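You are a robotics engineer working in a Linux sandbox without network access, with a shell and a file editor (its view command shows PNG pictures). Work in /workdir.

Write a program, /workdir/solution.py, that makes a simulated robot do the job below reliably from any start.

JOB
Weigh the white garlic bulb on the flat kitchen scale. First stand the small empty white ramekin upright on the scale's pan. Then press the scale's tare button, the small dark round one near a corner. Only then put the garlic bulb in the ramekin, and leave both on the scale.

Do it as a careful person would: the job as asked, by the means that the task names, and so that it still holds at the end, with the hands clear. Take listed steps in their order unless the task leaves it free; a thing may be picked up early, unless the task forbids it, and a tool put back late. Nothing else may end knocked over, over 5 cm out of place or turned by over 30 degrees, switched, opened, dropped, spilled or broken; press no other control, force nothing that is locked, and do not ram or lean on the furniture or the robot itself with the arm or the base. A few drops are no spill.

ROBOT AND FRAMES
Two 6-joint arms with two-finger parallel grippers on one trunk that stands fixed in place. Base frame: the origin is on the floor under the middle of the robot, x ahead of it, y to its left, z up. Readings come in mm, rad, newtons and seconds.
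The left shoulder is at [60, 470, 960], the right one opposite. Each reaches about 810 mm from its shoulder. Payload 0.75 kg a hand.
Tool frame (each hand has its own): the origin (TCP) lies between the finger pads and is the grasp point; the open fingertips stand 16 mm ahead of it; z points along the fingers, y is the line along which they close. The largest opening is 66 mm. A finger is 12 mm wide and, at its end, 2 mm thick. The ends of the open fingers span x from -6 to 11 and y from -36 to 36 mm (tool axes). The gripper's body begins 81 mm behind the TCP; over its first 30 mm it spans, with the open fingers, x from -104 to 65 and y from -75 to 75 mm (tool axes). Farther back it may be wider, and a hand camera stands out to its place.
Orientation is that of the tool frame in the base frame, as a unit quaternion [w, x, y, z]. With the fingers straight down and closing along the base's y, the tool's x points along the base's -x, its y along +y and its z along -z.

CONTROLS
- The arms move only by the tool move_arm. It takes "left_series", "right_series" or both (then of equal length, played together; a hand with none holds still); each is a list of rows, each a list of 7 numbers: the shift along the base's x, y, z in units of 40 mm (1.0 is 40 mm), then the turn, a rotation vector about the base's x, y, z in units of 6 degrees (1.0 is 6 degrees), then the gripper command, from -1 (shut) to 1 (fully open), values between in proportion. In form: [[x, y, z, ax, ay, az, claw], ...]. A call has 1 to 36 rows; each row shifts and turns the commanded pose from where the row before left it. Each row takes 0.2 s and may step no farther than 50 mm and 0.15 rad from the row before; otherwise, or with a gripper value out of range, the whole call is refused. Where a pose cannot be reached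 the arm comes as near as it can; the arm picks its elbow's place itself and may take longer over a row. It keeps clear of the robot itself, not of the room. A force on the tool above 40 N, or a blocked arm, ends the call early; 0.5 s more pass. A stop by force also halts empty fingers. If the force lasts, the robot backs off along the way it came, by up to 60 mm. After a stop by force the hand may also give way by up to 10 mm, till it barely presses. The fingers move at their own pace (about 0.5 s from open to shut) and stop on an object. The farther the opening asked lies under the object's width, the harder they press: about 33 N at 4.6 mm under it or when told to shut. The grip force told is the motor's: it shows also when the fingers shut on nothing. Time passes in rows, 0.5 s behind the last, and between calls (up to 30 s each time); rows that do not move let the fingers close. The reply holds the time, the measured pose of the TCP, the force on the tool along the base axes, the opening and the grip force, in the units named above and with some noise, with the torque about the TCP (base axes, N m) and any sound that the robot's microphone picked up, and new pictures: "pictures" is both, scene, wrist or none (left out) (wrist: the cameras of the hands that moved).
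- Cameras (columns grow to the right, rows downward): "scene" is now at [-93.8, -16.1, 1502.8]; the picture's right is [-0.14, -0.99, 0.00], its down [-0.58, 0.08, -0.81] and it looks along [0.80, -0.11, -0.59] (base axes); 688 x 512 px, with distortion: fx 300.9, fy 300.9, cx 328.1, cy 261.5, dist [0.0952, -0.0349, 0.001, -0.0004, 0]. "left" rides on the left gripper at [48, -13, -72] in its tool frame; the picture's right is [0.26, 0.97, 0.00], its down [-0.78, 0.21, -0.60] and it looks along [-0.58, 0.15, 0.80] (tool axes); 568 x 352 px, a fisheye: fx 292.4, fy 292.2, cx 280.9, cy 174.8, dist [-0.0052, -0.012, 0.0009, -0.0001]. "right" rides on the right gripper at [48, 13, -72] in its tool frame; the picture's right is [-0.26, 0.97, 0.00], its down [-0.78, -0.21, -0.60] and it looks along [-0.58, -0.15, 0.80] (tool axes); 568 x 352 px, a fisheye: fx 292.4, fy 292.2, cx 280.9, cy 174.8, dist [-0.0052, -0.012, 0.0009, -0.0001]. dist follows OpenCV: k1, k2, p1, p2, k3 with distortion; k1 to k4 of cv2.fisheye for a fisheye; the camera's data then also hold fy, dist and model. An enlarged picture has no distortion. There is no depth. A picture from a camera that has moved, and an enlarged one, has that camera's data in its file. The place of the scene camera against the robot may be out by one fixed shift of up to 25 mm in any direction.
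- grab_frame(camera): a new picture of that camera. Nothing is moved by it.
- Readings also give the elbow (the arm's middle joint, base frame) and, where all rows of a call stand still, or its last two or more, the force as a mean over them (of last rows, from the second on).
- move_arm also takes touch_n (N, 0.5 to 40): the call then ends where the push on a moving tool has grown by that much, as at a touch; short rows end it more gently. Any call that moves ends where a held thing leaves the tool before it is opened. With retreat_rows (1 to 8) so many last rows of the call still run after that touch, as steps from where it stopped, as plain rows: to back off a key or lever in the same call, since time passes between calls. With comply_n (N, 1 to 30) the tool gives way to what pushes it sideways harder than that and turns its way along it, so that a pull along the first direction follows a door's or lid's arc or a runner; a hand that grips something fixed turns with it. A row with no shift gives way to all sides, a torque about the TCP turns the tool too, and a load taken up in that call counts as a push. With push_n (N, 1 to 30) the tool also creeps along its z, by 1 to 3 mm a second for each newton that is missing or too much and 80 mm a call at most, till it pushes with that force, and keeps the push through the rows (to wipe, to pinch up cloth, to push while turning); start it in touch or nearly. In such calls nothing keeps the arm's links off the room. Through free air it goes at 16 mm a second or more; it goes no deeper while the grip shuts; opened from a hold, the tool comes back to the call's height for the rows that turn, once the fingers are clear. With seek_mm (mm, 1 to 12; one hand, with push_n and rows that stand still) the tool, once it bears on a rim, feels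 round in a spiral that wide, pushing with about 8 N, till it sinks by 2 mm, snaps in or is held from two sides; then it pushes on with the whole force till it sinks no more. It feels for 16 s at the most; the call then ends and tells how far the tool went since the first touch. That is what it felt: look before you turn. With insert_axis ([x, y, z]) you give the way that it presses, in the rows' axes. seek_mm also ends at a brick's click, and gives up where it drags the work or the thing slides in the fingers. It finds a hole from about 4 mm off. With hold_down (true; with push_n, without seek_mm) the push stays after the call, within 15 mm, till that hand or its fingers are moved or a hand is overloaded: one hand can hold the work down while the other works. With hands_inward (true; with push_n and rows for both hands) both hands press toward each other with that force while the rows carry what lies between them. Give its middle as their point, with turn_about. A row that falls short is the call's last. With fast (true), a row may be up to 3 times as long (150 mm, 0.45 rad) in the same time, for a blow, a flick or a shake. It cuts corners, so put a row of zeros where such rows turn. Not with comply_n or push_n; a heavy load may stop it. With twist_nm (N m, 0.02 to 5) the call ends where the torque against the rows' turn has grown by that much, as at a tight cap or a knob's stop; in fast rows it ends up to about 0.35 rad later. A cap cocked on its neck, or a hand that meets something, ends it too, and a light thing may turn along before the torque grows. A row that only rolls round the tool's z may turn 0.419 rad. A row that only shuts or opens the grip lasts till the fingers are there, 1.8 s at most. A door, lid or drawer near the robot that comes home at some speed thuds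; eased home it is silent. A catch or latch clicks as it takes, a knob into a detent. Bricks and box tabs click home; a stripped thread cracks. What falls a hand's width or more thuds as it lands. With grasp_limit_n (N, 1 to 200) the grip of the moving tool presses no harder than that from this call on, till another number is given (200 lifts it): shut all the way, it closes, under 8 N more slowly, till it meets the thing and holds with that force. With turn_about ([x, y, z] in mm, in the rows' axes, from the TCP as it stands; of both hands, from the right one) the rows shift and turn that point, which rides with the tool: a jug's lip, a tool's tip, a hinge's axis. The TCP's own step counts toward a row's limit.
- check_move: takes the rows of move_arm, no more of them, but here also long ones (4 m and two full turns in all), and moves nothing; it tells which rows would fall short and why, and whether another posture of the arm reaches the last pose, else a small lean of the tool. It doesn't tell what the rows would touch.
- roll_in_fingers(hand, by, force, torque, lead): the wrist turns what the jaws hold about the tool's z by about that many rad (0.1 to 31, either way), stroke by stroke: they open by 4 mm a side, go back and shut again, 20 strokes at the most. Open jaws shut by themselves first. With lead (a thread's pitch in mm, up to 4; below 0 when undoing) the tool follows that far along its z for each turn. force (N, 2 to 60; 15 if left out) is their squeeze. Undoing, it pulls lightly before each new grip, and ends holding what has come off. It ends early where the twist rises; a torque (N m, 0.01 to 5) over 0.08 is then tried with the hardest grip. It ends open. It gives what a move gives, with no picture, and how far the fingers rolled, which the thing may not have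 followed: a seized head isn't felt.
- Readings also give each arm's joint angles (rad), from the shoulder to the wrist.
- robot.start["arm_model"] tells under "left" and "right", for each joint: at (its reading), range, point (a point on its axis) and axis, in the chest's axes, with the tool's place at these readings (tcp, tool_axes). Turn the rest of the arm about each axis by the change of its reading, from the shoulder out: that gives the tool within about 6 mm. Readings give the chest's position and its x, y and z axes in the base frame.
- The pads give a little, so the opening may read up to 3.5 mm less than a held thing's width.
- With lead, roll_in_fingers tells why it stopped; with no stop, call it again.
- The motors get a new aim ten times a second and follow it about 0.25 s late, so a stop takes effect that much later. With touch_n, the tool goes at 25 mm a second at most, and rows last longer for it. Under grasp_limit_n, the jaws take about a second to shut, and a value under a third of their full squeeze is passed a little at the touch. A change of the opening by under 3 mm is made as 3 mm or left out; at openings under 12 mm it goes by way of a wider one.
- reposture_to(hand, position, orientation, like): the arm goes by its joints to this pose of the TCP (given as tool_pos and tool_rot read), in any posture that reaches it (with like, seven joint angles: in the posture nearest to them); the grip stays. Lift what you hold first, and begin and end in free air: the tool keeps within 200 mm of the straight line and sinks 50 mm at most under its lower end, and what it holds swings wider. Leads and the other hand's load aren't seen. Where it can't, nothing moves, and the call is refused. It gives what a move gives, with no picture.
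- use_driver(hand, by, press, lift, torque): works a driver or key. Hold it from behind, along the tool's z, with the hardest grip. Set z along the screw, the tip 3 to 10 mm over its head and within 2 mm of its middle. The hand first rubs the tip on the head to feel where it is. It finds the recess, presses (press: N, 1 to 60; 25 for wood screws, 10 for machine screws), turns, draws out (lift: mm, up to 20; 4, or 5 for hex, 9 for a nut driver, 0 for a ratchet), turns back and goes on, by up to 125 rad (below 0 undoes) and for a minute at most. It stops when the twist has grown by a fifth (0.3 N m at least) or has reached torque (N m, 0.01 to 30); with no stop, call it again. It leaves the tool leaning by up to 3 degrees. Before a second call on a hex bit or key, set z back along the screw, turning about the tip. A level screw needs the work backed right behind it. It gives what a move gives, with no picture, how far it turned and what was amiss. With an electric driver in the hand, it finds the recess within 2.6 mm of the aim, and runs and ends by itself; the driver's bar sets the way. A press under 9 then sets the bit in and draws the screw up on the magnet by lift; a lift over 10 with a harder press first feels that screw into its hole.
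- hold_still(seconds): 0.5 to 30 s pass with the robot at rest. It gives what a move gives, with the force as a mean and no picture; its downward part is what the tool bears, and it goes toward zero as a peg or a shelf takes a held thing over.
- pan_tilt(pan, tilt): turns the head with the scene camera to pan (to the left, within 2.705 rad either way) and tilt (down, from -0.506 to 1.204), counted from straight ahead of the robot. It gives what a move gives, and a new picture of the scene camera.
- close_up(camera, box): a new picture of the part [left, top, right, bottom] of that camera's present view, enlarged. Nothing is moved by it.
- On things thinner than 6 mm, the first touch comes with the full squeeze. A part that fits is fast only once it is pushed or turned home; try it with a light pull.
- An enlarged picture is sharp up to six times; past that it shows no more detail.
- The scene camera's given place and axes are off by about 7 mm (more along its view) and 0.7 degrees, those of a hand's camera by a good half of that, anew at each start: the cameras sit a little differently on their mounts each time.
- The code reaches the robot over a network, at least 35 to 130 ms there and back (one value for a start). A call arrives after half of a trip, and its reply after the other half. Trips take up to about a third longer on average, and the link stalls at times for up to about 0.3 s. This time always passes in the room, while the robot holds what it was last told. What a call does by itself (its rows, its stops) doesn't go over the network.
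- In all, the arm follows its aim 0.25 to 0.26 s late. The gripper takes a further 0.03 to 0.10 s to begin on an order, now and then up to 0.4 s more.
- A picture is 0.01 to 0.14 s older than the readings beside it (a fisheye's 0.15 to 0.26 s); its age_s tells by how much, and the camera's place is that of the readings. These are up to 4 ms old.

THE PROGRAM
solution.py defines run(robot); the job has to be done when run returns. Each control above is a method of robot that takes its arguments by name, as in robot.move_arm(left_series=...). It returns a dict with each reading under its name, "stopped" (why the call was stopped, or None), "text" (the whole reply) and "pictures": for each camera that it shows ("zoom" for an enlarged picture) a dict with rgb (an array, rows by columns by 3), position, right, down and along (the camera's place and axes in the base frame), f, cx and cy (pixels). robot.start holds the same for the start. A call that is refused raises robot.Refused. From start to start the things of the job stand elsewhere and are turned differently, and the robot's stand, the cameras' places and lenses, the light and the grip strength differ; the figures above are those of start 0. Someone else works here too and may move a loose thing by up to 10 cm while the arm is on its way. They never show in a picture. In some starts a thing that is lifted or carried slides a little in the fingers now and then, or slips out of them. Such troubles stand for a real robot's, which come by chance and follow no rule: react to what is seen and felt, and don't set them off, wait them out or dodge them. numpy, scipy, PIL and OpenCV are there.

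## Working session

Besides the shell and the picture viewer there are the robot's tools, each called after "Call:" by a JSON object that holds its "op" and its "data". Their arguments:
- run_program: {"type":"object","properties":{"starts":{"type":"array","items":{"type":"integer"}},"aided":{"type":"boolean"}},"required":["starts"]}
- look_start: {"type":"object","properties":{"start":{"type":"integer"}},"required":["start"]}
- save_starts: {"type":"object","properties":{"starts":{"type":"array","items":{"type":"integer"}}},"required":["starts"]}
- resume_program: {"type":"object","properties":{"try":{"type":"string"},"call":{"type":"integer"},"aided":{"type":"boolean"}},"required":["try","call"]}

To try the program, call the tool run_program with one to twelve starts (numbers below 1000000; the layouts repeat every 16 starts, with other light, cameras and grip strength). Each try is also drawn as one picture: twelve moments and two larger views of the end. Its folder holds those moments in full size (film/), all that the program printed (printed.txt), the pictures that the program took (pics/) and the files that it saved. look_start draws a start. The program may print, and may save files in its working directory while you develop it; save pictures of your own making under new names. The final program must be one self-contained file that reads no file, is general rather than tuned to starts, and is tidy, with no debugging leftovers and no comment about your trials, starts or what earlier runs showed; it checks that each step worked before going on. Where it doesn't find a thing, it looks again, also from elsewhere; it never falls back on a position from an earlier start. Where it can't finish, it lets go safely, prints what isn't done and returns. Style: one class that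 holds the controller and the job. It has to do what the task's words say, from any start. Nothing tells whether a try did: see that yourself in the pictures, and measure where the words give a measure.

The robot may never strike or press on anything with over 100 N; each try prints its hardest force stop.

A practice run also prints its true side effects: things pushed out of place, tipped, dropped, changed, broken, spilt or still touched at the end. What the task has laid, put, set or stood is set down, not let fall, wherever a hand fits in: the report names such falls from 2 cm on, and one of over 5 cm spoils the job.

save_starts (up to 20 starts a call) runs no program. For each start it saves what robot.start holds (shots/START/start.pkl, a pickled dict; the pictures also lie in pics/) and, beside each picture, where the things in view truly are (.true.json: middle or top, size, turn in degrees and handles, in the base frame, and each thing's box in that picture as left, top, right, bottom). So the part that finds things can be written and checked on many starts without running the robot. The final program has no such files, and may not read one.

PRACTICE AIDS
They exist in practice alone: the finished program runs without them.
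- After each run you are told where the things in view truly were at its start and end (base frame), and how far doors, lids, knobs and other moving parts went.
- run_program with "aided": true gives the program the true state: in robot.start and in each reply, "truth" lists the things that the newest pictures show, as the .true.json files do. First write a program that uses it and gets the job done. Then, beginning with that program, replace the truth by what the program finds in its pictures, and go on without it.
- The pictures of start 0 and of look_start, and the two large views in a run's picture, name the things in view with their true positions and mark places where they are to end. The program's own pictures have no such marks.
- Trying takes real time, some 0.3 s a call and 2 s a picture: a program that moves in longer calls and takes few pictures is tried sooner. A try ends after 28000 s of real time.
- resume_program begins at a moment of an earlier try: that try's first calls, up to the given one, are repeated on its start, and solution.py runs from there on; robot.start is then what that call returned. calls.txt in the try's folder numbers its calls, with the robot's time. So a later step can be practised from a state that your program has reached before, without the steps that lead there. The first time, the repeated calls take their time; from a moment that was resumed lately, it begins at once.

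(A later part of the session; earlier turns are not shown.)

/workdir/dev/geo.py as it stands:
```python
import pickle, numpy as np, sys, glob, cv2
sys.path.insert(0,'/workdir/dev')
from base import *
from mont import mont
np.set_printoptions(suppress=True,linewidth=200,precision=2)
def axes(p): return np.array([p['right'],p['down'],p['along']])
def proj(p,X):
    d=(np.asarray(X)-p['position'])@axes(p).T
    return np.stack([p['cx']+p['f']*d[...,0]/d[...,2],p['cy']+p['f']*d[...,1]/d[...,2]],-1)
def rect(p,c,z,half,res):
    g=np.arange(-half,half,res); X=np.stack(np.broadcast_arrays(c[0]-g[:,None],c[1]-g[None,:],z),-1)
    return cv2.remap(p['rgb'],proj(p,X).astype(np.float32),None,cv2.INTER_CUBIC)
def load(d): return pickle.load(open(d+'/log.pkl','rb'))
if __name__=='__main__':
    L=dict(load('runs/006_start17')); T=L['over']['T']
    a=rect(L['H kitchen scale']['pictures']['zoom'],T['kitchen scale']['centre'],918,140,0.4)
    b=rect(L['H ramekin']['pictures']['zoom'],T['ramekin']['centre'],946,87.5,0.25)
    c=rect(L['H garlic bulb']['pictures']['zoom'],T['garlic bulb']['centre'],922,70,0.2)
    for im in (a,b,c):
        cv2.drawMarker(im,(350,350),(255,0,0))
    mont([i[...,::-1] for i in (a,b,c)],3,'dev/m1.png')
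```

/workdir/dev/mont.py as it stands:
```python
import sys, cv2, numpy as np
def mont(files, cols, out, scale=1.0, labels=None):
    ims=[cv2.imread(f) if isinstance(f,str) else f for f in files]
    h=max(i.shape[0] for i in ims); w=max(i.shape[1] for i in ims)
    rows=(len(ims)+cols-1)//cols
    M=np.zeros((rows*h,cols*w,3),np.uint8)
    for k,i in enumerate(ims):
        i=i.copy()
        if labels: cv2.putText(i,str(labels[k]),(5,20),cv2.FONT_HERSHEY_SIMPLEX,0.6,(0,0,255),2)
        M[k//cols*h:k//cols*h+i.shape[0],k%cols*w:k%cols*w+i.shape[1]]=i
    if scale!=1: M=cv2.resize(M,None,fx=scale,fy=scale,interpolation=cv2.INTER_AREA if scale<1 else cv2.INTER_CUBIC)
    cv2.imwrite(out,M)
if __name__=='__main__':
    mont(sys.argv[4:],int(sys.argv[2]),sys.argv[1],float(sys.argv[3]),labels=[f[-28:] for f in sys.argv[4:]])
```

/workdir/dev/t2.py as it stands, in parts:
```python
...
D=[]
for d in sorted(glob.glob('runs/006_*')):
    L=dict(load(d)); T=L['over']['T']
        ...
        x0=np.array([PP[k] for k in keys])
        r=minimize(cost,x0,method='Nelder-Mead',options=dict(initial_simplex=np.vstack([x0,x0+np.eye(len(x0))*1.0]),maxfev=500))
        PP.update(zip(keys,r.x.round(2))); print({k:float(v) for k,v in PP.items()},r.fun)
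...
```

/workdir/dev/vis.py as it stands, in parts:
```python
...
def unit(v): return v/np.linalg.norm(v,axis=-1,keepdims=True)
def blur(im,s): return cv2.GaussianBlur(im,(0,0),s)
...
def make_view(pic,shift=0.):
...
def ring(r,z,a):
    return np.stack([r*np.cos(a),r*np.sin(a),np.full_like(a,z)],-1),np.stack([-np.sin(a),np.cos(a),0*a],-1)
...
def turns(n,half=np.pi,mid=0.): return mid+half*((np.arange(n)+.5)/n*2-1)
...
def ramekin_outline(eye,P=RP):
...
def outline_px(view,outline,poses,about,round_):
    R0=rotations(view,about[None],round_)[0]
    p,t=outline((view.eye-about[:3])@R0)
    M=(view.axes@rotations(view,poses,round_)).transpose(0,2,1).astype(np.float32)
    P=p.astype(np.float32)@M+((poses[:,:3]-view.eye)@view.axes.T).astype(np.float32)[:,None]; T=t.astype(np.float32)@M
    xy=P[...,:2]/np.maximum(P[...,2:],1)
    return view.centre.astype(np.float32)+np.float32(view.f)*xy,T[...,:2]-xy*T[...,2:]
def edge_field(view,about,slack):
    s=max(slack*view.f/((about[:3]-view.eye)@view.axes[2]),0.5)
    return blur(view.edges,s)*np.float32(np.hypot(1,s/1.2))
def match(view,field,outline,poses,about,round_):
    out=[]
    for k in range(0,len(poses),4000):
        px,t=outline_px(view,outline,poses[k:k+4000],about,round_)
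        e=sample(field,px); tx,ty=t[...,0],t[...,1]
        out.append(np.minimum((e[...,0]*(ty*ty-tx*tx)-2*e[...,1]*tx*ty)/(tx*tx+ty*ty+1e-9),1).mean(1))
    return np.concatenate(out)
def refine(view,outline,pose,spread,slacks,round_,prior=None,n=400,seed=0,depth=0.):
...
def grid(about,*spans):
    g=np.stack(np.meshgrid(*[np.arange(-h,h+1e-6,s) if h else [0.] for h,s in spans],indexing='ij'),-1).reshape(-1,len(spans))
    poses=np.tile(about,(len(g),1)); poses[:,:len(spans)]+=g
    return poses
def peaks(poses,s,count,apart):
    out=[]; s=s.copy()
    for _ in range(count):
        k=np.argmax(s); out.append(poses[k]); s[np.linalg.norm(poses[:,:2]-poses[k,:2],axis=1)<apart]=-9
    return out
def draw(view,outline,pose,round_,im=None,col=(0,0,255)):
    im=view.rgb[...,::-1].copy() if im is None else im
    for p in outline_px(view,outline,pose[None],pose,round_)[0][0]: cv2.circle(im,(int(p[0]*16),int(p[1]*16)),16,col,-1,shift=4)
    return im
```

```bash
cd /workdir; cat > dev/t3.py <<'E'
from geo import *
from vis import *
import vis
from scipy.optimize import minimize
def mask_fingers(v):
    L=v.lab[...,0]; dark=(blur(L,1)<0.5*np.percentile(L,70)).astype(np.uint8)
    n,lab=cv2.connectedComponents(dark); ids=[i for i in (lab[-30,20],lab[-30,-20]) if i]
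    m=np.isin(lab,ids).astype(np.uint8); v.edges[cv2.dilate(m,np.ones((9,9)))>0]=0
V=[];poses=[];T0=[]
for d in sorted(glob.glob('runs/006_*')):
    for tag,r in load(d):
        if tag.startswith('W ramekin'):
            v=make_view(r['pictures']['zoom']); mask_fingers(v); t0=np.r_[r['T']['ramekin']['centre'][:2],900,0,0,0]
            P=grid(t0,(30,2),(30,2),(12,4)); s=match(v,edge_field(v,t0,2),ramekin_outline,P,t0,True)
            best=max((refine(v,ramekin_outline,c,[2,2,2,.05,.05,0],(1.5,.7,.4),True,depth=6) for c in peaks(P,s,2,5)),key=lambda x:x[1])
            V.append(v); poses.append(best[0]); T0.append(t0)
PP=vis.RP
for it in range(4):
    keys=['t','Rb','zb','Rf','zf']
    F=[edge_field(v,p,.5) for v,p in zip(V,poses)]
    def full(x):
        Q=dict(zip(keys,x)); Q['R']=44.7-Q['t']; Q['z']=46-Q['t']; return Q
    def cost(x): return -np.mean([match(v,f,lambda e:ramekin_outline(e,full(x)),p[None],p,True)[0] for v,f,p in zip(V,F,poses)])
    x0=np.array([PP[k] for k in keys])
    r=minimize(cost,x0,method='Nelder-Mead',options=dict(initial_simplex=np.vstack([x0,x0+np.eye(len(x0))*1.0]),maxfev=300))
    PP.update(full(r.x.round(2))); print({k:float(v) for k,v in PP.items()},r.fun)
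    res=[refine(v,ramekin_outline,p,[1,1,1,.02,.02,0],(1,.5,.3),True,depth=3) for v,p in zip(V,poses)]; poses=[x[0] for x in res]
for (p,sc),t in zip(res,T0): print((p-t)[:3].round(1),np.degrees(p[3:5]).round(1),round(float(sc),2))
mont([cv2.resize(draw(V[k],ramekin_outline,poses[k],True)[40:380,240:568],None,fx=2,fy=2,interpolation=cv2.INTER_CUBIC) for k in (1,3,9)],3,'dev/m1.png')
E
time python3 dev/t3.py
```

```text
{'R': 41.84, 'z': 43.14, 't': 2.86, 'Rb': 39.17, 'zb': 2.65, 'Rf': 36.15, 'zf': 5.65, 'Rs': 42.0} -0.440071702003479
{'R': 41.85, 'z': 43.15, 't': 2.85, 'Rb': 39.23, 'zb': 2.8, 'Rf': 36.28, 'zf': 5.91, 'Rs': 42.0} -0.45545002818107605
{'R': 41.86, 'z': 43.16, 't': 2.84, 'Rb': 39.25, 'zb': 2.9, 'Rf': 36.2, 'zf': 6.39, 'Rs': 42.0} -0.4571446478366852
{'R': 41.870000000000005, 'z': 43.17, 't': 2.83, 'Rb': 39.36, 'zb': 3.18, 'Rf': 36.38, 'zf': 6.4, 'Rs': 42.0} -0.457387238740921
[-10.6   0.2   4.4] [-0.7  3.8] 0.52
[-8.  -2.4  3. ] [-0.8  3.6] 0.42
[-9.7 -3.   6.2] [2.  0.4] 0.67
[-8.1 -2.7  7.2] [ 2.8 -0.3] 0.51
[-9.  11.7  6.9] [1.6 4.8] 0.47
[-5.6  9.7  3.4] [1.5 5.4] 0.36
[-1.2  2.7  8.1] [-2.6 -2.7] 0.37
[-3.   1.4  5.3] [-2.4 -2.3] 0.34
[ -1.7 -15.5  -8.2] [-2.5 -2.8] 0.5
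[ -3.3 -12.   -7.4] [-1.9 -3.1] 0.39
[-5.   1.3  1. ] [-2.   2.1] 0.46
[-2.3  2.2 -7.5] [-3.3  1.7] 0.32
[  0.9   2.9 -10. ] [ 0.  -0.3] 0.53
[ 4.2  0.7 -8.6] [-3.4 -4.4] 0.34
[ 8.5 -4.7 -5.3] [-1.3 -2.4] 0.42
[ 7.6 -2.  -6.1] [-1.4 -2.2] 0.31
[-1.1  8.1 -0.7] [-0.2  4.2] 0.53
[ 4.3 10.5 -0.5] [4.3 0.4] 0.49
[ 3.9 -5.8 -9.2] [ 0.2 -0.8] 0.56
[ 3.2 -4.4 -8.8] [ 0.3 -1.1] 0.41
[ 4.1 -8.4  0.3] [ 0.  -1.1] 0.54
[  0.7 -12.8   4.3] [-5.   0.1] 0.38
[-5.9  4.6 -1.2] [ 2.3 -2.8] 0.5
[-4.4  3.3 -1.3] [ 1.2 -1.7] 0.43
real	0m16.490s
user	0m16.176s
sys	0m0.636s
```

View /workdir/dev/m1.png

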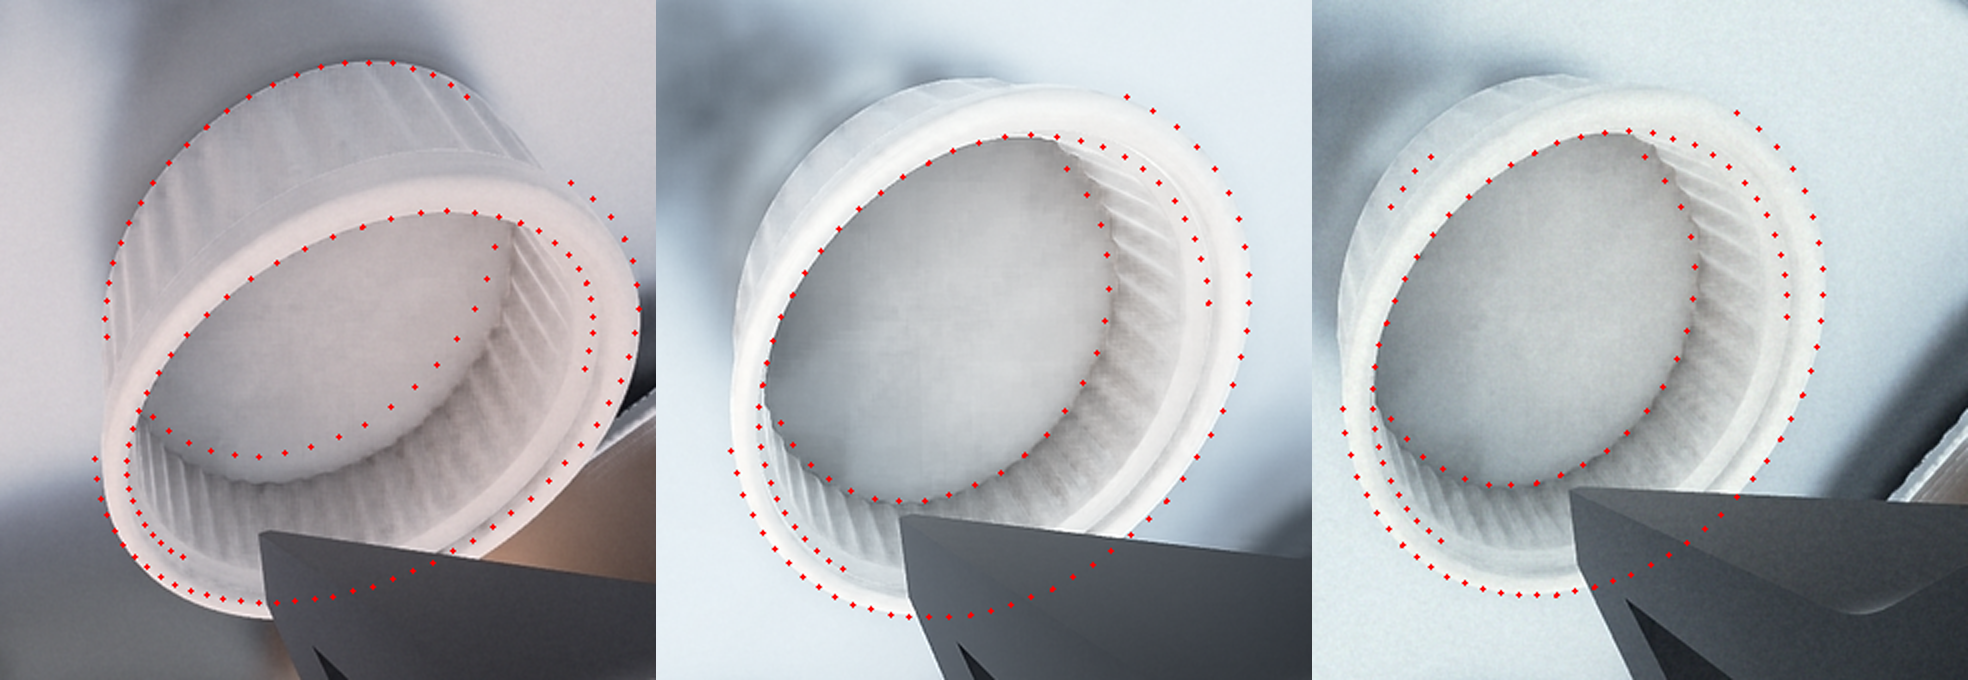

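```bash
cd /workdir; cat > dev/t4.py <<'E'
from geo import *
from vis import *
from scipy.optimize import least_squares
def get(d,key):
    for tag,r in load(d):
        if tag==key: return r
A=dict(o=[(102,470),(120,540),(165,590),(220,613),(255,618),(500,530),(570,470),(620,390),(641,310),(630,245),(590,195)],
 i=[(135,415),(172,345),(250,278),(335,232),(420,211),(470,212),(520,224)],
 b=[(125,232),(178,155),(245,97),(320,66),(372,60),(440,77)],f=[(175,462),(235,482),(300,478),(380,450),(450,395),(497,330),(514,260)])
B=dict(o=[(731,450),(745,510),(790,575),(850,608),(900,617),(1130,535),(1190,460),(1240,350),(1250,280),(1235,205),(1190,140),(1120,97)],
 i=[(765,385),(790,300),(830,240),(880,190),(950,150),(1030,135),(1060,142)],b=[(750,245),(790,175),(850,118),(920,85),(975,78)],
 f=[(800,465),(850,495),(900,503),(960,492),(1030,450),(1085,385),(1112,310),(1115,230),(1095,175)])
C=dict(o=[(136,320),(150,355),(200,385),(275,400),(350,390),(420,350)],i=[(157,310),(175,275),(230,240),(290,229),(360,235),(410,262)],b=[(200,125),(250,97),(292,91),(340,100),(390,140)],f=[(230,298),(270,305),(320,301),(370,280)])
z3=[r for t,r in load('runs/003_start0') if t=='wzoom'][1]
S=[(get('runs/006_start16','W ramekin right 75'),{k:np.array(v)/2+[240,40] for k,v in A.items()},[509,-37]),
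   (get('runs/006_start17','W ramekin right 75'),{k:(np.array(v)-[656,0])/2+[240,40] for k,v in B.items()},[341,-94]),
   (z3,{k:np.array(v,float) for k,v in C.items()},[509,-37])]
V=[make_view(s[0]['pictures']['zoom']) for s in S]
a=turns(720)
def curve(k,x):
    Ro,to,Ri,ti,Rb,Rf,zf=x
    def f(eye):
        if k in 'oi':
            R,t,s=(Ro-to,to,1) if k=='o' else (Ri+ti,ti,-1)
            p,T=ring(R,46-t,a); return p+s*t*unit(np.cross(T,eye-p)),T
        if k=='b':
            p,T=ring(Rb-2,2,a); return p+2*unit(np.cross(T,eye-p)),T
        return ring(Rf,zf,a)
    return f
def res(x):
    out=[(x[0]-44.7)*10,(x[1]-3)*.3,(x[3]-2.5)*.3]
    for j,(v,s) in enumerate(zip(V,S)):
        pose=np.r_[x[7+5*j:12+5*j],0]
        for k,pts in s[1].items():
            px,t=outline_px(v,curve(k,x[:7]),pose[None],pose,True); px=px[0].astype(float); t=unit(t[0].astype(float))
            for q in pts:
                i=np.linalg.norm(px-q,axis=1).argmin(); d=q-px[i]; out.append(d[0]*t[i,1]-d[1]*t[i,0])
    return np.array(out)
x0=np.r_[44.7,3,39,2.5,40,37,5,np.concatenate([np.r_[s[2],900,0.001,0.001] for s in S])]
r=least_squares(res,x0,diff_step=None,jac=lambda x:np.array([(res(x+e)-res(x-e))/(2*e.sum()) for e in np.diag(np.r_[[.05]*7,[.05,.05,.05,.002,.002]*3])]).T,loss='soft_l1')
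print(r.x[:7],r.x[7:].reshape(3,5),r.fun.std(),r.fun.round(1))
E
python3 dev/t4.py
```

```text
[44.69 -0.1  38.98 -0.4  41.7  38.92  7.29] [[503.48 -34.84 902.19   0.06   0.01]
 [332.57 -98.13 905.96   0.03   0.01]
 [511.14 -34.16 898.39   0.1    0.03]] 1.4817463308249852 [-0.1 -0.9 -0.9  1.2  0.2 -1.2 -1.1 -0.5  5.5  3.5  3.2  0.8 -1.2 -1.5 -2.9 -2.9  0.7  0.7  0.2  0.3 -0.   0.3  1.4  0.2 -0.1 -0.5 -0.  -1.3  0.2  1.4  0.1 -0.9 -2.5 -0.6  1.9 -0.2 -2.5 -2.2 -1.3
 -1.5  0.9  0.5 -0.7 -0.3  0.8  0.7  2.6  0.5 -0.2 -1.8 -2.5 -1.6  1.4 -0.   0.5  0.5 -0.1 -1.   1.   0.6  0.3  0.1  0.3 -0.2  0.7  0.   0.   0.9 -2.1  0.3 -0.9 -0.5  2.9  0.4  0.1 -0.6  0.7 -0.1
  0.4  2.1 -1.1 -1.7 -0.7  4.2 -0.   1.2  0.1 -2.9]
```

```bash
cd /workdir; ls; ls dev runs; cat dev/base.py; cat dev/an2.py
```

```text
dev
pics
runs
shots
solution.py
start0
dev:
an1.py
an2.py
base.py
geo.py
m1.png
m2.png
m3.png
mont.py
show.py
t1.py
t2.py
t3.py
t4.py
vis.py

runs:
002_start0
003_start0
004_start0
005_start0
006_start16
006_start17
006_start18
006_start19
006_start20
006_start21
006_start22
006_start23
006_start24
006_start25
006_start26
006_start31
import numpy as np, pickle
from scipy.spatial.transform import Rotation as Rot
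def R_of(q): return Rot.from_quat([q[1],q[2],q[3],q[0]])
SH={'left':np.array([60,470.]),'right':np.array([60,-470.])}
def orient(az,tilt):
    return Rot.from_euler('z',az)*Rot.from_euler('y',-np.radians(tilt))*Rot.from_euler('y',np.pi)
def azim(h,p): return np.arctan2(p[1]-SH[h][1],p[0]-SH[h][0])
class P:
    def __init__(s,robot):
        s.r=robot; s.log=[]; st=robot.start; s.last=st; s.T={}
        s.cmd={h:[np.array(st[h+'_tool_pos']),R_of(st[h+'_tool_rot'])] for h in SH}
        s.g={h:1 for h in SH}; s.upd(st)
    def upd(s,r):
        if 'truth' in r:
            for t in r['truth']: s.T[t['name']]=t
        if 'left_tool_pos' in r: s.last=r
    def rec(s,tag,r):
        s.upd(r)
        d=dict(r); d['state']={k:v for k,v in s.last.items() if k not in('pictures','text','truth')}; d['T']=dict(s.T)
        s.log.append((tag,d)); return r
    def rows(s,h,p,R,n=None,step=35):
        dp=np.array(p)-s.cmd[h][0]; dr=(R*s.cmd[h][1].inv()).as_rotvec()
        n=n or int(max(np.linalg.norm(dp)/step,np.linalg.norm(dr)/0.12))+1
        s.cmd[h]=[np.array(p,float),R]
        return [list(dp/n/40)+list(np.degrees(dr)/n/6)+[s.g[h]]]*n
    def pos(s,h): return np.array(s.last[h+'_tool_pos'])
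    def show(s,h,tag=''):
        r=s.last
        print(tag,h,'t',r['time_s'],'cmd',s.cmd[h][0].round(1),'err',(s.pos(h)-s.cmd[h][0]).round(1),'rot',np.degrees((R_of(r[h+'_tool_rot'])*s.cmd[h][1].inv()).as_rotvec()).round(1),'F',r[h+'_ft_force'],'w',r[h+'_width'],r[h+'_finger_force'],r['stopped'])
    def go(s,h,p,R=None,tag='',n=None,step=35,still=0,**k):
        R=R or s.cmd[h][1]
        r=s.r.move_arm(**{h+'_series':s.rows(h,p,R,n,step)+[[0]*6+[s.g[h]]]*still},**k); s.upd(r); s.show(h,tag); return r
    def by(s,h,d,**k): return s.go(h,s.cmd[h][0]+d,**k)
    def grip(s,h,g,**k):
        s.g[h]=g; r=s.r.move_arm(**{h+'_series':[[0]*6+[g]]},**k); s.upd(r); s.show(h,'grip'); return r
    def wait(s,h,t):
        s.upd(s.r.hold_still(seconds=t)); s.show(h,'wait')
    def park(s):
        s.upd(s.r.move_arm(left_series=s.rows('left',[330,430,1150],orient(0,0),16),right_series=s.rows('right',[330,-470,1150],orient(0,0),16)))
    def head(s,pan=-0.05,tilt=0.85):
        s.c=s.rec('head',s.r.pan_tilt(pan=pan,tilt=tilt))['pictures']['scene']
    def hzoom(s,tag,p,half):
        c=s.c; d=np.array(p)-c['position']; z=d@c['along']; x=(d@c['right'])/z; y=(d@c['down'])/z
        r2=x*x+y*y; k=1+c['dist'][0]*r2+c['dist'][1]*r2*r2
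        u,v=c['cx']+c['f']*x*k,c['cy']+c['f']*y*k; w=half*c['f']/z
        return s.rec(tag,s.r.close_up(camera='scene',box=[int(u-w),int(v-w*.75),int(u+w),int(v+w*.75)]))
    def wzoom(s,tag,h,box=(140,30,424,206)):
        return s.rec(tag,s.r.close_up(camera=h,box=list(box)))
    def save(s): pickle.dump(s.log,open('log.pkl','wb'))
import pickle, numpy as np, sys, glob
sys.path.insert(0,'dev')
from base import *
np.set_printoptions(suppress=True,linewidth=200,precision=2)
class Arm:
    def __init__(s,m):
        s.k=[0,1,3,4,5,6]; s.at=np.array(m['at'])[s.k]; s.pt=np.array(m['point'])[s.k]+[0,0,960]; s.ax=np.array(m['axis'])[s.k]
        s.tcp=np.array(m['tcp'])+[0,0,960]; s.R=Rot.from_matrix(np.array(m['tool_axes']).T).as_matrix()
    def fk(s,q):
        R=np.eye(3); t=np.zeros(3); ax=[];pt=[]
        for i in range(6):
            ax.append(R@s.ax[i]); pt.append(R@s.pt[i]+t)
            Q=Rot.from_rotvec(ax[-1]*(q[i]-s.at[i])).as_matrix(); R=Q@R; t=Q@(t-pt[-1])+pt[-1]
        p=R@s.tcp+t; ax=np.array(ax)
        return p,R@s.R,np.vstack([np.cross(ax,p-np.array(pt)).T,ax.T])
    def ik(s,p,R,q):
        q=q.copy()
        for _ in range(20):
            a,B,J=s.fk(q); q+=np.clip(np.linalg.solve(J,np.r_[p-a,Rot.from_matrix(R@B.T).as_rotvec()]),-.1,.1)
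        return q
if __name__=='__main__':
  for st in (16,17,23):
    log=dict(pickle.load(open(f'runs/006_start{st}/log.pkl','rb')))
    A={h:Arm(log['model'][h]) for h in SH}; prev={}
    print(st)
    for h,p,R,q,pos,F in log['J']:
        q=np.array(q)[A[h].k]; c=A[h].ik(p,R,q)
        print(h[0],'fkerr',A[h].fk(q)[0]-pos,'q',q,'dc',np.degrees(c-prev.get(h,c)).round(0),'q-c',np.degrees(q-c)); prev[h]=c
```

```bash
cd /workdir; cat dev/vis.py; cat dev/t3.py; cat solution.py | tail -90
```

```text
from types import SimpleNamespace
import cv2, numpy as np
from scipy.spatial.transform import Rotation
UP=np.array([0.,0.,1.])
def unit(v): return v/np.linalg.norm(v,axis=-1,keepdims=True)
def blur(im,s): return cv2.GaussianBlur(im,(0,0),s)
def gradients(im,s):
    im=blur(im,s)
    return cv2.Sobel(im,cv2.CV_32F,1,0,scale=1/8),cv2.Sobel(im,cv2.CV_32F,0,1,scale=1/8)
def make_view(pic,shift=0.):
    lab=cv2.cvtColor(pic['rgb'].astype(np.float32)/255,cv2.COLOR_RGB2LAB)
    w=lab*np.float32([1,1.5,1.5])
    gx,gy=gradients(w,0.9); wx,wy=gradients(w,3.0)
    fine=np.sqrt((gx*gx+gy*gy).sum(2)); wide=np.sqrt((wx*wx+wy*wy).sum(2))
    noise=np.percentile(fine,25)+0.05
    sharp=np.maximum(fine-wide-0.7*noise,0)**2
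    strength=sharp/(sharp+(1.5*noise)**2)
    edges=np.dstack([(gx*gx-gy*gy).sum(2),2*(gx*gy).sum(2)])*(strength/(fine**2+1e-9))[...,None]
    return SimpleNamespace(eye=np.array(pic['position'])+shift,axes=np.array([pic['right'],pic['down'],pic['along']]),f=pic['f'],centre=np.array([pic['cx'],pic['cy']]),lab=lab,edges=edges.astype(np.float32),rgb=pic['rgb'])
def project(view,X):
    d=(X-view.eye)@view.axes.T
    return view.centre+view.f*d[...,:2]/np.maximum(d[...,2:],1.)
def sample(im,px):
    flat=px.reshape(-1,px.shape[-2],2).astype(np.float32)
    return cv2.remap(im,flat,None,cv2.INTER_LINEAR).reshape(px.shape[:-1]+im.shape[2:])
def ring(r,z,a):
    return np.stack([r*np.cos(a),r*np.sin(a),np.full_like(a,z)],-1),np.stack([-np.sin(a),np.cos(a),0*a],-1)
def line(a,b,n):
    a,b=np.array(a,float),np.array(b,float)
    return a+(b-a)*((np.arange(n)+.5)/n)[:,None],np.tile(unit(b-a),(n,1))
def join(*parts): return tuple(np.concatenate(x) for x in zip(*parts))
def turns(n,half=np.pi,mid=0.): return mid+half*((np.arange(n)+.5)/n*2-1)
RP=dict(R=41.7,z=43.2,t=2.7,Rb=39.,zb=2.,Rf=35.,zf=7.,Rs=42.)
def ramekin_outline(eye,P=RP):
    parts=[]
    for side,a in ((1,turns(44,2.2,np.pi)),(-1,turns(40,1.9))):
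        p,t=ring(P['R'],P['z'],a); n=unit(np.cross(t,eye-p))
        parts.append((p+side*P['t']*n,t))
    p,t=ring(P['Rb'],P['zb'],turns(24,1.15)); s=(P['z']-p[:,2:])/(eye[2]-p[:,2:]); q=p+(eye-p)*s
    keep=np.hypot(q[:,0],q[:,1])>P['R']+P['t']+2; parts.append((p[keep],t[keep]))
    p,t=ring(P['Rf'],P['zf'],turns(36)); s=(P['z']-p[:,2:])/(eye[2]-p[:,2:]); q=p+(eye-p)*s
    keep=np.hypot(q[:,0],q[:,1])<P['R']-P['t']-2; parts.append((p[keep],t[keep]))
    return join(*parts)
GP=dict(a=26.5,c=21.,z=21.)
def garlic_outline(eye,P=GP):
    ax=np.array([P['a'],P['a'],P['c']]); mid=P['z']*UP
    e=(eye-mid)/ax; d=np.linalg.norm(e); e=e/d
    u=unit(np.cross(e,[0,1,0])); v=np.cross(e,u); a=turns(64)[:,None]
    p=e/d+np.sqrt(1-1/d**2)*(u*np.cos(a)+v*np.sin(a))
    return mid+p*ax,unit((v*np.cos(a)-u*np.sin(a))*ax)
BUTTON=np.array([86.,55.,21.])
def button_outline(eye):
    p,t=ring(9.,0,turns(24)); p[:,2]=np.where(p[:,:2]@eye[:2]>0,-2.5,0)
    return p,t
def scale_outline(eye):
    parts=[]
    for sx,sy in ((1,1),(-1,1),(-1,-1),(1,-1)):
        p,t=ring(20,18,turns(4,np.pi/4,np.arctan2(sy,sx))); parts.append((p+[90*sx,65*sy,0],t))
    for s in (1,-1):
        parts+=[line([-90,85*s,18],[90,85*s,18],22),line([110*s,-65,18],[110*s,65,18],16),
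                line([87+12*s,-30,18],[87+12*s,30,18],10),line([75,30*s,18],[99,30*s,18],5)]
    p,t=button_outline(eye-BUTTON)
    return join(*parts,(p+BUTTON,t))
def rotations(view,poses,round_):
    yaw=np.arctan2(view.eye[1]-poses[:,1],view.eye[0]-poses[:,0]) if round_ else poses[:,5]
    return (Rotation.from_rotvec(poses[:,3:]*[1,1,0])*Rotation.from_rotvec(yaw[:,None]*UP)).as_matrix()
def outline_px(view,outline,poses,about,round_):
    R0=rotations(view,about[None],round_)[0]
    p,t=outline((view.eye-about[:3])@R0)
    M=(view.axes@rotations(view,poses,round_)).transpose(0,2,1).astype(np.float32)
    P=p.astype(np.float32)@M+((poses[:,:3]-view.eye)@view.axes.T).astype(np.float32)[:,None]; T=t.astype(np.float32)@M
    xy=P[...,:2]/np.maximum(P[...,2:],1)
    return view.centre.astype(np.float32)+np.float32(view.f)*xy,T[...,:2]-xy*T[...,2:]
def edge_field(view,about,slack):
    s=max(slack*view.f/((about[:3]-view.eye)@view.axes[2]),0.5)
    return blur(view.edges,s)*np.float32(np.hypot(1,s/1.2))
def match(view,field,outline,poses,about,round_):
    out=[]
    for k in range(0,len(poses),4000):
        px,t=outline_px(view,outline,poses[k:k+4000],about,round_)
        e=sample(field,px); tx,ty=t[...,0],t[...,1]
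        out.append(np.minimum((e[...,0]*(ty*ty-tx*tx)-2*e[...,1]*tx*ty)/(tx*tx+ty*ty+1e-9),1).mean(1))
    return np.concatenate(out)
def refine(view,outline,pose,spread,slacks,round_,prior=None,n=400,seed=0,depth=0.):
    rng=np.random.default_rng(seed)
    ray=np.r_[unit(pose[:3]+25*UP-view.eye),0,0,0]*depth
    L=np.linalg.cholesky(np.diag(np.array(spread,float)**2+1e-12)+np.outer(ray,ray))
    for slack in slacks:
        field=edge_field(view,pose,slack)
        for _ in range(5):
            steps=rng.standard_normal((n,6))@L.T; steps[0]=0
            poses=pose+steps
            s=match(view,field,outline,poses,pose,round_)
            if prior is not None: s=s-0.01*(((poses-prior[0])/prior[1])**2).sum(1)
            best=np.argsort(-s)[:n//12]
            C=steps[best].T@steps[best]/len(best)
            L=np.linalg.cholesky(C+np.eye(6)*1e-12)
            pose=poses[best].mean(0)
        L=L*1.5
    return pose,match(view,field,outline,pose[None],pose,round_)[0]
def grid(about,*spans):
    g=np.stack(np.meshgrid(*[np.arange(-h,h+1e-6,s) if h else [0.] for h,s in spans],indexing='ij'),-1).reshape(-1,len(spans))
    poses=np.tile(about,(len(g),1)); poses[:,:len(spans)]+=g
    return poses
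def peaks(poses,s,count,apart):
    out=[]; s=s.copy()
    for _ in range(count):
        k=np.argmax(s); out.append(poses[k]); s[np.linalg.norm(poses[:,:2]-poses[k,:2],axis=1)<apart]=-9
    return out
def draw(view,outline,pose,round_,im=None,col=(0,0,255)):
    im=view.rgb[...,::-1].copy() if im is None else im
    for p in outline_px(view,outline,pose[None],pose,round_)[0][0]: cv2.circle(im,(int(p[0]*16),int(p[1]*16)),16,col,-1,shift=4)
    return im
from geo import *
from vis import *
import vis
from scipy.optimize import minimize
def mask_fingers(v):
    L=v.lab[...,0]; dark=(blur(L,1)<0.5*np.percentile(L,70)).astype(np.uint8)
    n,lab=cv2.connectedComponents(dark); ids=[i for i in (lab[-30,20],lab[-30,-20]) if i]
    m=np.isin(lab,ids).astype(np.uint8); v.edges[cv2.dilate(m,np.ones((9,9)))>0]=0
V=[];poses=[];T0=[]
for d in sorted(glob.glob('runs/006_*')):
    for tag,r in load(d):
        if tag.startswith('W ramekin'):
            v=make_view(r['pictures']['zoom']); mask_fingers(v); t0=np.r_[r['T']['ramekin']['centre'][:2],900,0,0,0]
            P=grid(t0,(30,2),(30,2),(12,4)); s=match(v,edge_field(v,t0,2),ramekin_outline,P,t0,True)
            best=max((refine(v,ramekin_outline,c,[2,2,2,.05,.05,0],(1.5,.7,.4),True,depth=6) for c in peaks(P,s,2,5)),key=lambda x:x[1])
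            V.append(v); poses.append(best[0]); T0.append(t0)
PP=vis.RP
for it in range(4):
    keys=['t','Rb','zb','Rf','zf']
    F=[edge_field(v,p,.5) for v,p in zip(V,poses)]
    def full(x):
        Q=dict(zip(keys,x)); Q['R']=44.7-Q['t']; Q['z']=46-Q['t']; return Q
    def cost(x): return -np.mean([match(v,f,lambda e:ramekin_outline(e,full(x)),p[None],p,True)[0] for v,f,p in zip(V,F,poses)])
    x0=np.array([PP[k] for k in keys])
    r=minimize(cost,x0,method='Nelder-Mead',options=dict(initial_simplex=np.vstack([x0,x0+np.eye(len(x0))*1.0]),maxfev=300))
    PP.update(full(r.x.round(2))); print({k:float(v) for k,v in PP.items()},r.fun)
    res=[refine(v,ramekin_outline,p,[1,1,1,.02,.02,0],(1,.5,.3),True,depth=3) for v,p in zip(V,poses)]; poses=[x[0] for x in res]
for (p,sc),t in zip(res,T0): print((p-t)[:3].round(1),np.degrees(p[3:5]).round(1),round(float(sc),2))
mont([cv2.resize(draw(V[k],ramekin_outline,poses[k],True)[40:380,240:568],None,fx=2,fy=2,interpolation=cv2.INTER_CUBIC) for k in (1,3,9)],3,'dev/m1.png')
import numpy as np, pickle
from scipy.spatial.transform import Rotation as Rot
def R_of(q): return Rot.from_quat([q[1],q[2],q[3],q[0]])
SH={'left':np.array([60,470.]),'right':np.array([60,-470.])}
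def orient(az,tilt):
    return Rot.from_euler('z',az)*Rot.from_euler('y',-np.radians(tilt))*Rot.from_euler('y',np.pi)
def azim(h,p): return np.arctan2(p[1]-SH[h][1],p[0]-SH[h][0])
class P:
    def __init__(s,robot):
        s.r=robot; s.log=[]; st=robot.start; s.last=st; s.T={}
        s.cmd={h:[np.array(st[h+'_tool_pos']),R_of(st[h+'_tool_rot'])] for h in SH}
        s.g={h:1 for h in SH}; s.upd(st)
    def upd(s,r):
        if 'truth' in r:
            for t in r['truth']: s.T[t['name']]=t
        if 'left_tool_pos' in r: s.last=r
    def rec(s,tag,r):
        s.upd(r)
        d=dict(r); d['state']={k:v for k,v in s.last.items() if k not in('pictures','text','truth')}; d['T']=dict(s.T)
        s.log.append((tag,d)); return r
    def rows(s,h,p,R,n=None,step=35):
        dp=np.array(p)-s.cmd[h][0]; dr=(R*s.cmd[h][1].inv()).as_rotvec()
        n=n or int(max(np.linalg.norm(dp)/step,np.linalg.norm(dr)/0.12))+1
        s.cmd[h]=[np.array(p,float),R]
        return [list(dp/n/40)+list(np.degrees(dr)/n/6)+[s.g[h]]]*n
    def pos(s,h): return np.array(s.last[h+'_tool_pos'])
    def show(s,h,tag=''):
        r=s.last
        print(tag,h,'t',r['time_s'],'cmd',s.cmd[h][0].round(1),'err',(s.pos(h)-s.cmd[h][0]).round(1),'rot',np.degrees((R_of(r[h+'_tool_rot'])*s.cmd[h][1].inv()).as_rotvec()).round(1),'F',r[h+'_ft_force'],'w',r[h+'_width'],r[h+'_finger_force'],r['stopped'])
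    def go(s,h,p,R=None,tag='',n=None,step=35,still=0,**k):
        R=R or s.cmd[h][1]
        r=s.r.move_arm(**{h+'_series':s.rows(h,p,R,n,step)+[[0]*6+[s.g[h]]]*still},**k); s.upd(r); s.show(h,tag); return r
    def by(s,h,d,**k): return s.go(h,s.cmd[h][0]+d,**k)
    def grip(s,h,g,**k):
        s.g[h]=g; r=s.r.move_arm(**{h+'_series':[[0]*6+[g]]},**k); s.upd(r); s.show(h,'grip'); return r
    def wait(s,h,t):
        s.upd(s.r.hold_still(seconds=t)); s.show(h,'wait')
    def park(s):
        s.upd(s.r.move_arm(left_series=s.rows('left',[330,430,1150],orient(0,0),16),right_series=s.rows('right',[330,-470,1150],orient(0,0),16)))
    def head(s,pan=-0.05,tilt=0.85):
        s.c=s.rec('head',s.r.pan_tilt(pan=pan,tilt=tilt))['pictures']['scene']
    def hzoom(s,tag,p,half):
        c=s.c; d=np.array(p)-c['position']; z=d@c['along']; x=(d@c['right'])/z; y=(d@c['down'])/z
        r2=x*x+y*y; k=1+c['dist'][0]*r2+c['dist'][1]*r2*r2
        u,v=c['cx']+c['f']*x*k,c['cy']+c['f']*y*k; w=half*c['f']/z
        return s.rec(tag,s.r.close_up(camera='scene',box=[int(u-w),int(v-w*.75),int(u+w),int(v+w*.75)]))
    def wzoom(s,tag,h,box=(140,30,424,206)):
        return s.rec(tag,s.r.close_up(camera=h,box=list(box)))
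    def save(s): pickle.dump(s.log,open('log.pkl','wb'))
BOX=(110,10,452,200)
def run(robot):
    s=P(robot); J=[]
    go=s.go
    def G(h,p,R,tag=''):
        go(h,p,R,tag); J.append((h,s.cmd[h][0].copy(),s.cmd[h][1].as_matrix(),s.last[h+'_joint angles'],s.pos(h),s.last[h+'_ft_force']))
    s.park(); s.head(-0.05,0.85)
    T0=dict(s.T); print(list(T0))
    s.hzoom('over',[450,-50,920],400)
    for n,hw in (('ramekin',150),('garlic bulb',150),('kitchen scale',170)): s.hzoom('H '+n,T0[n]['centre'],hw)
    for n in ('garlic bulb','ramekin','kitchen scale tare button'):
        p=np.array(T0[n]['centre'],float)
        h='right' if np.linalg.norm(p[:2]-SH['right'])<np.linalg.norm(p[:2]-SH['left']) else 'left'
        D=np.linalg.norm(p[:2]-SH[h]); tilt=np.clip((D-530)/4,10,30)
        R=orient(azim(h,p),tilt)
        if n=='ramekin': p=p+R.apply([0,42 if h=='left' else -42,0])+[0,0,14]; s.g[h]=0.3
        elif n=='garlic bulb': s.g[h]=1
        else: s.g[h]=-1
        for back in (170,120,75):
            G(h,p-R.apply([0,0,back]),R)
            if back<150: s.wzoom(f'W {n} {h} {back}',h,BOX)
        G(h,p-R.apply([0,0,170]),R)
        s.g[h]=1
        G(h,[330,470*np.sign(SH[h][1]),1150],orient(0,0))
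    s.log.append(('J',J)); s.log.append(('model',robot.start['arm_model']))
    s.save()
```

```bash
cd /workdir; cat dev/geo.py dev/show.py; python3 dev/show.py 'runs/006_*' 'over' dev/m1.png 3 0.8; python3 dev/show.py 'runs/006_*' 'W ramekin,75' dev/m2.png 4 0.7; python3 dev/show.py 'runs/006_*' 'W garlic,75' dev/m3.png 4 0.7
```

```text
import pickle, numpy as np, sys, glob, cv2
sys.path.insert(0,'/workdir/dev')
from base import *
from mont import mont
np.set_printoptions(suppress=True,linewidth=200,precision=2)
def axes(p): return np.array([p['right'],p['down'],p['along']])
def proj(p,X):
    d=(np.asarray(X)-p['position'])@axes(p).T
    return np.stack([p['cx']+p['f']*d[...,0]/d[...,2],p['cy']+p['f']*d[...,1]/d[...,2]],-1)
def rect(p,c,z,half,res):
    g=np.arange(-half,half,res); X=np.stack(np.broadcast_arrays(c[0]-g[:,None],c[1]-g[None,:],z),-1)
    return cv2.remap(p['rgb'],proj(p,X).astype(np.float32),None,cv2.INTER_CUBIC)
def load(d): return pickle.load(open(d+'/log.pkl','rb'))
if __name__=='__main__':
    L=dict(load('runs/006_start17')); T=L['over']['T']
    a=rect(L['H kitchen scale']['pictures']['zoom'],T['kitchen scale']['centre'],918,140,0.4)
    b=rect(L['H ramekin']['pictures']['zoom'],T['ramekin']['centre'],946,87.5,0.25)
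    c=rect(L['H garlic bulb']['pictures']['zoom'],T['garlic bulb']['centre'],922,70,0.2)
    for im in (a,b,c):
        cv2.drawMarker(im,(350,350),(255,0,0))
    mont([i[...,::-1] for i in (a,b,c)],3,'dev/m1.png')
import pickle, sys, glob, cv2
sys.path.insert(0,'/workdir/dev')
from mont import mont
pat,key,out,cols,sc=sys.argv[1:6]
ims=[];lab=[]
for d in sorted(glob.glob(pat)):
    for tag,r in pickle.load(open(d+'/log.pkl','rb')):
        if all(k in tag for k in key.split(',')) and isinstance(r,dict) and 'pictures' in r:
            ims.append(list(r['pictures'].values())[0]['rgb'][...,::-1]); lab.append(d.split('start')[-1]+' '+tag[-9:])
mont(ims,int(cols),out,float(sc),lab)
```

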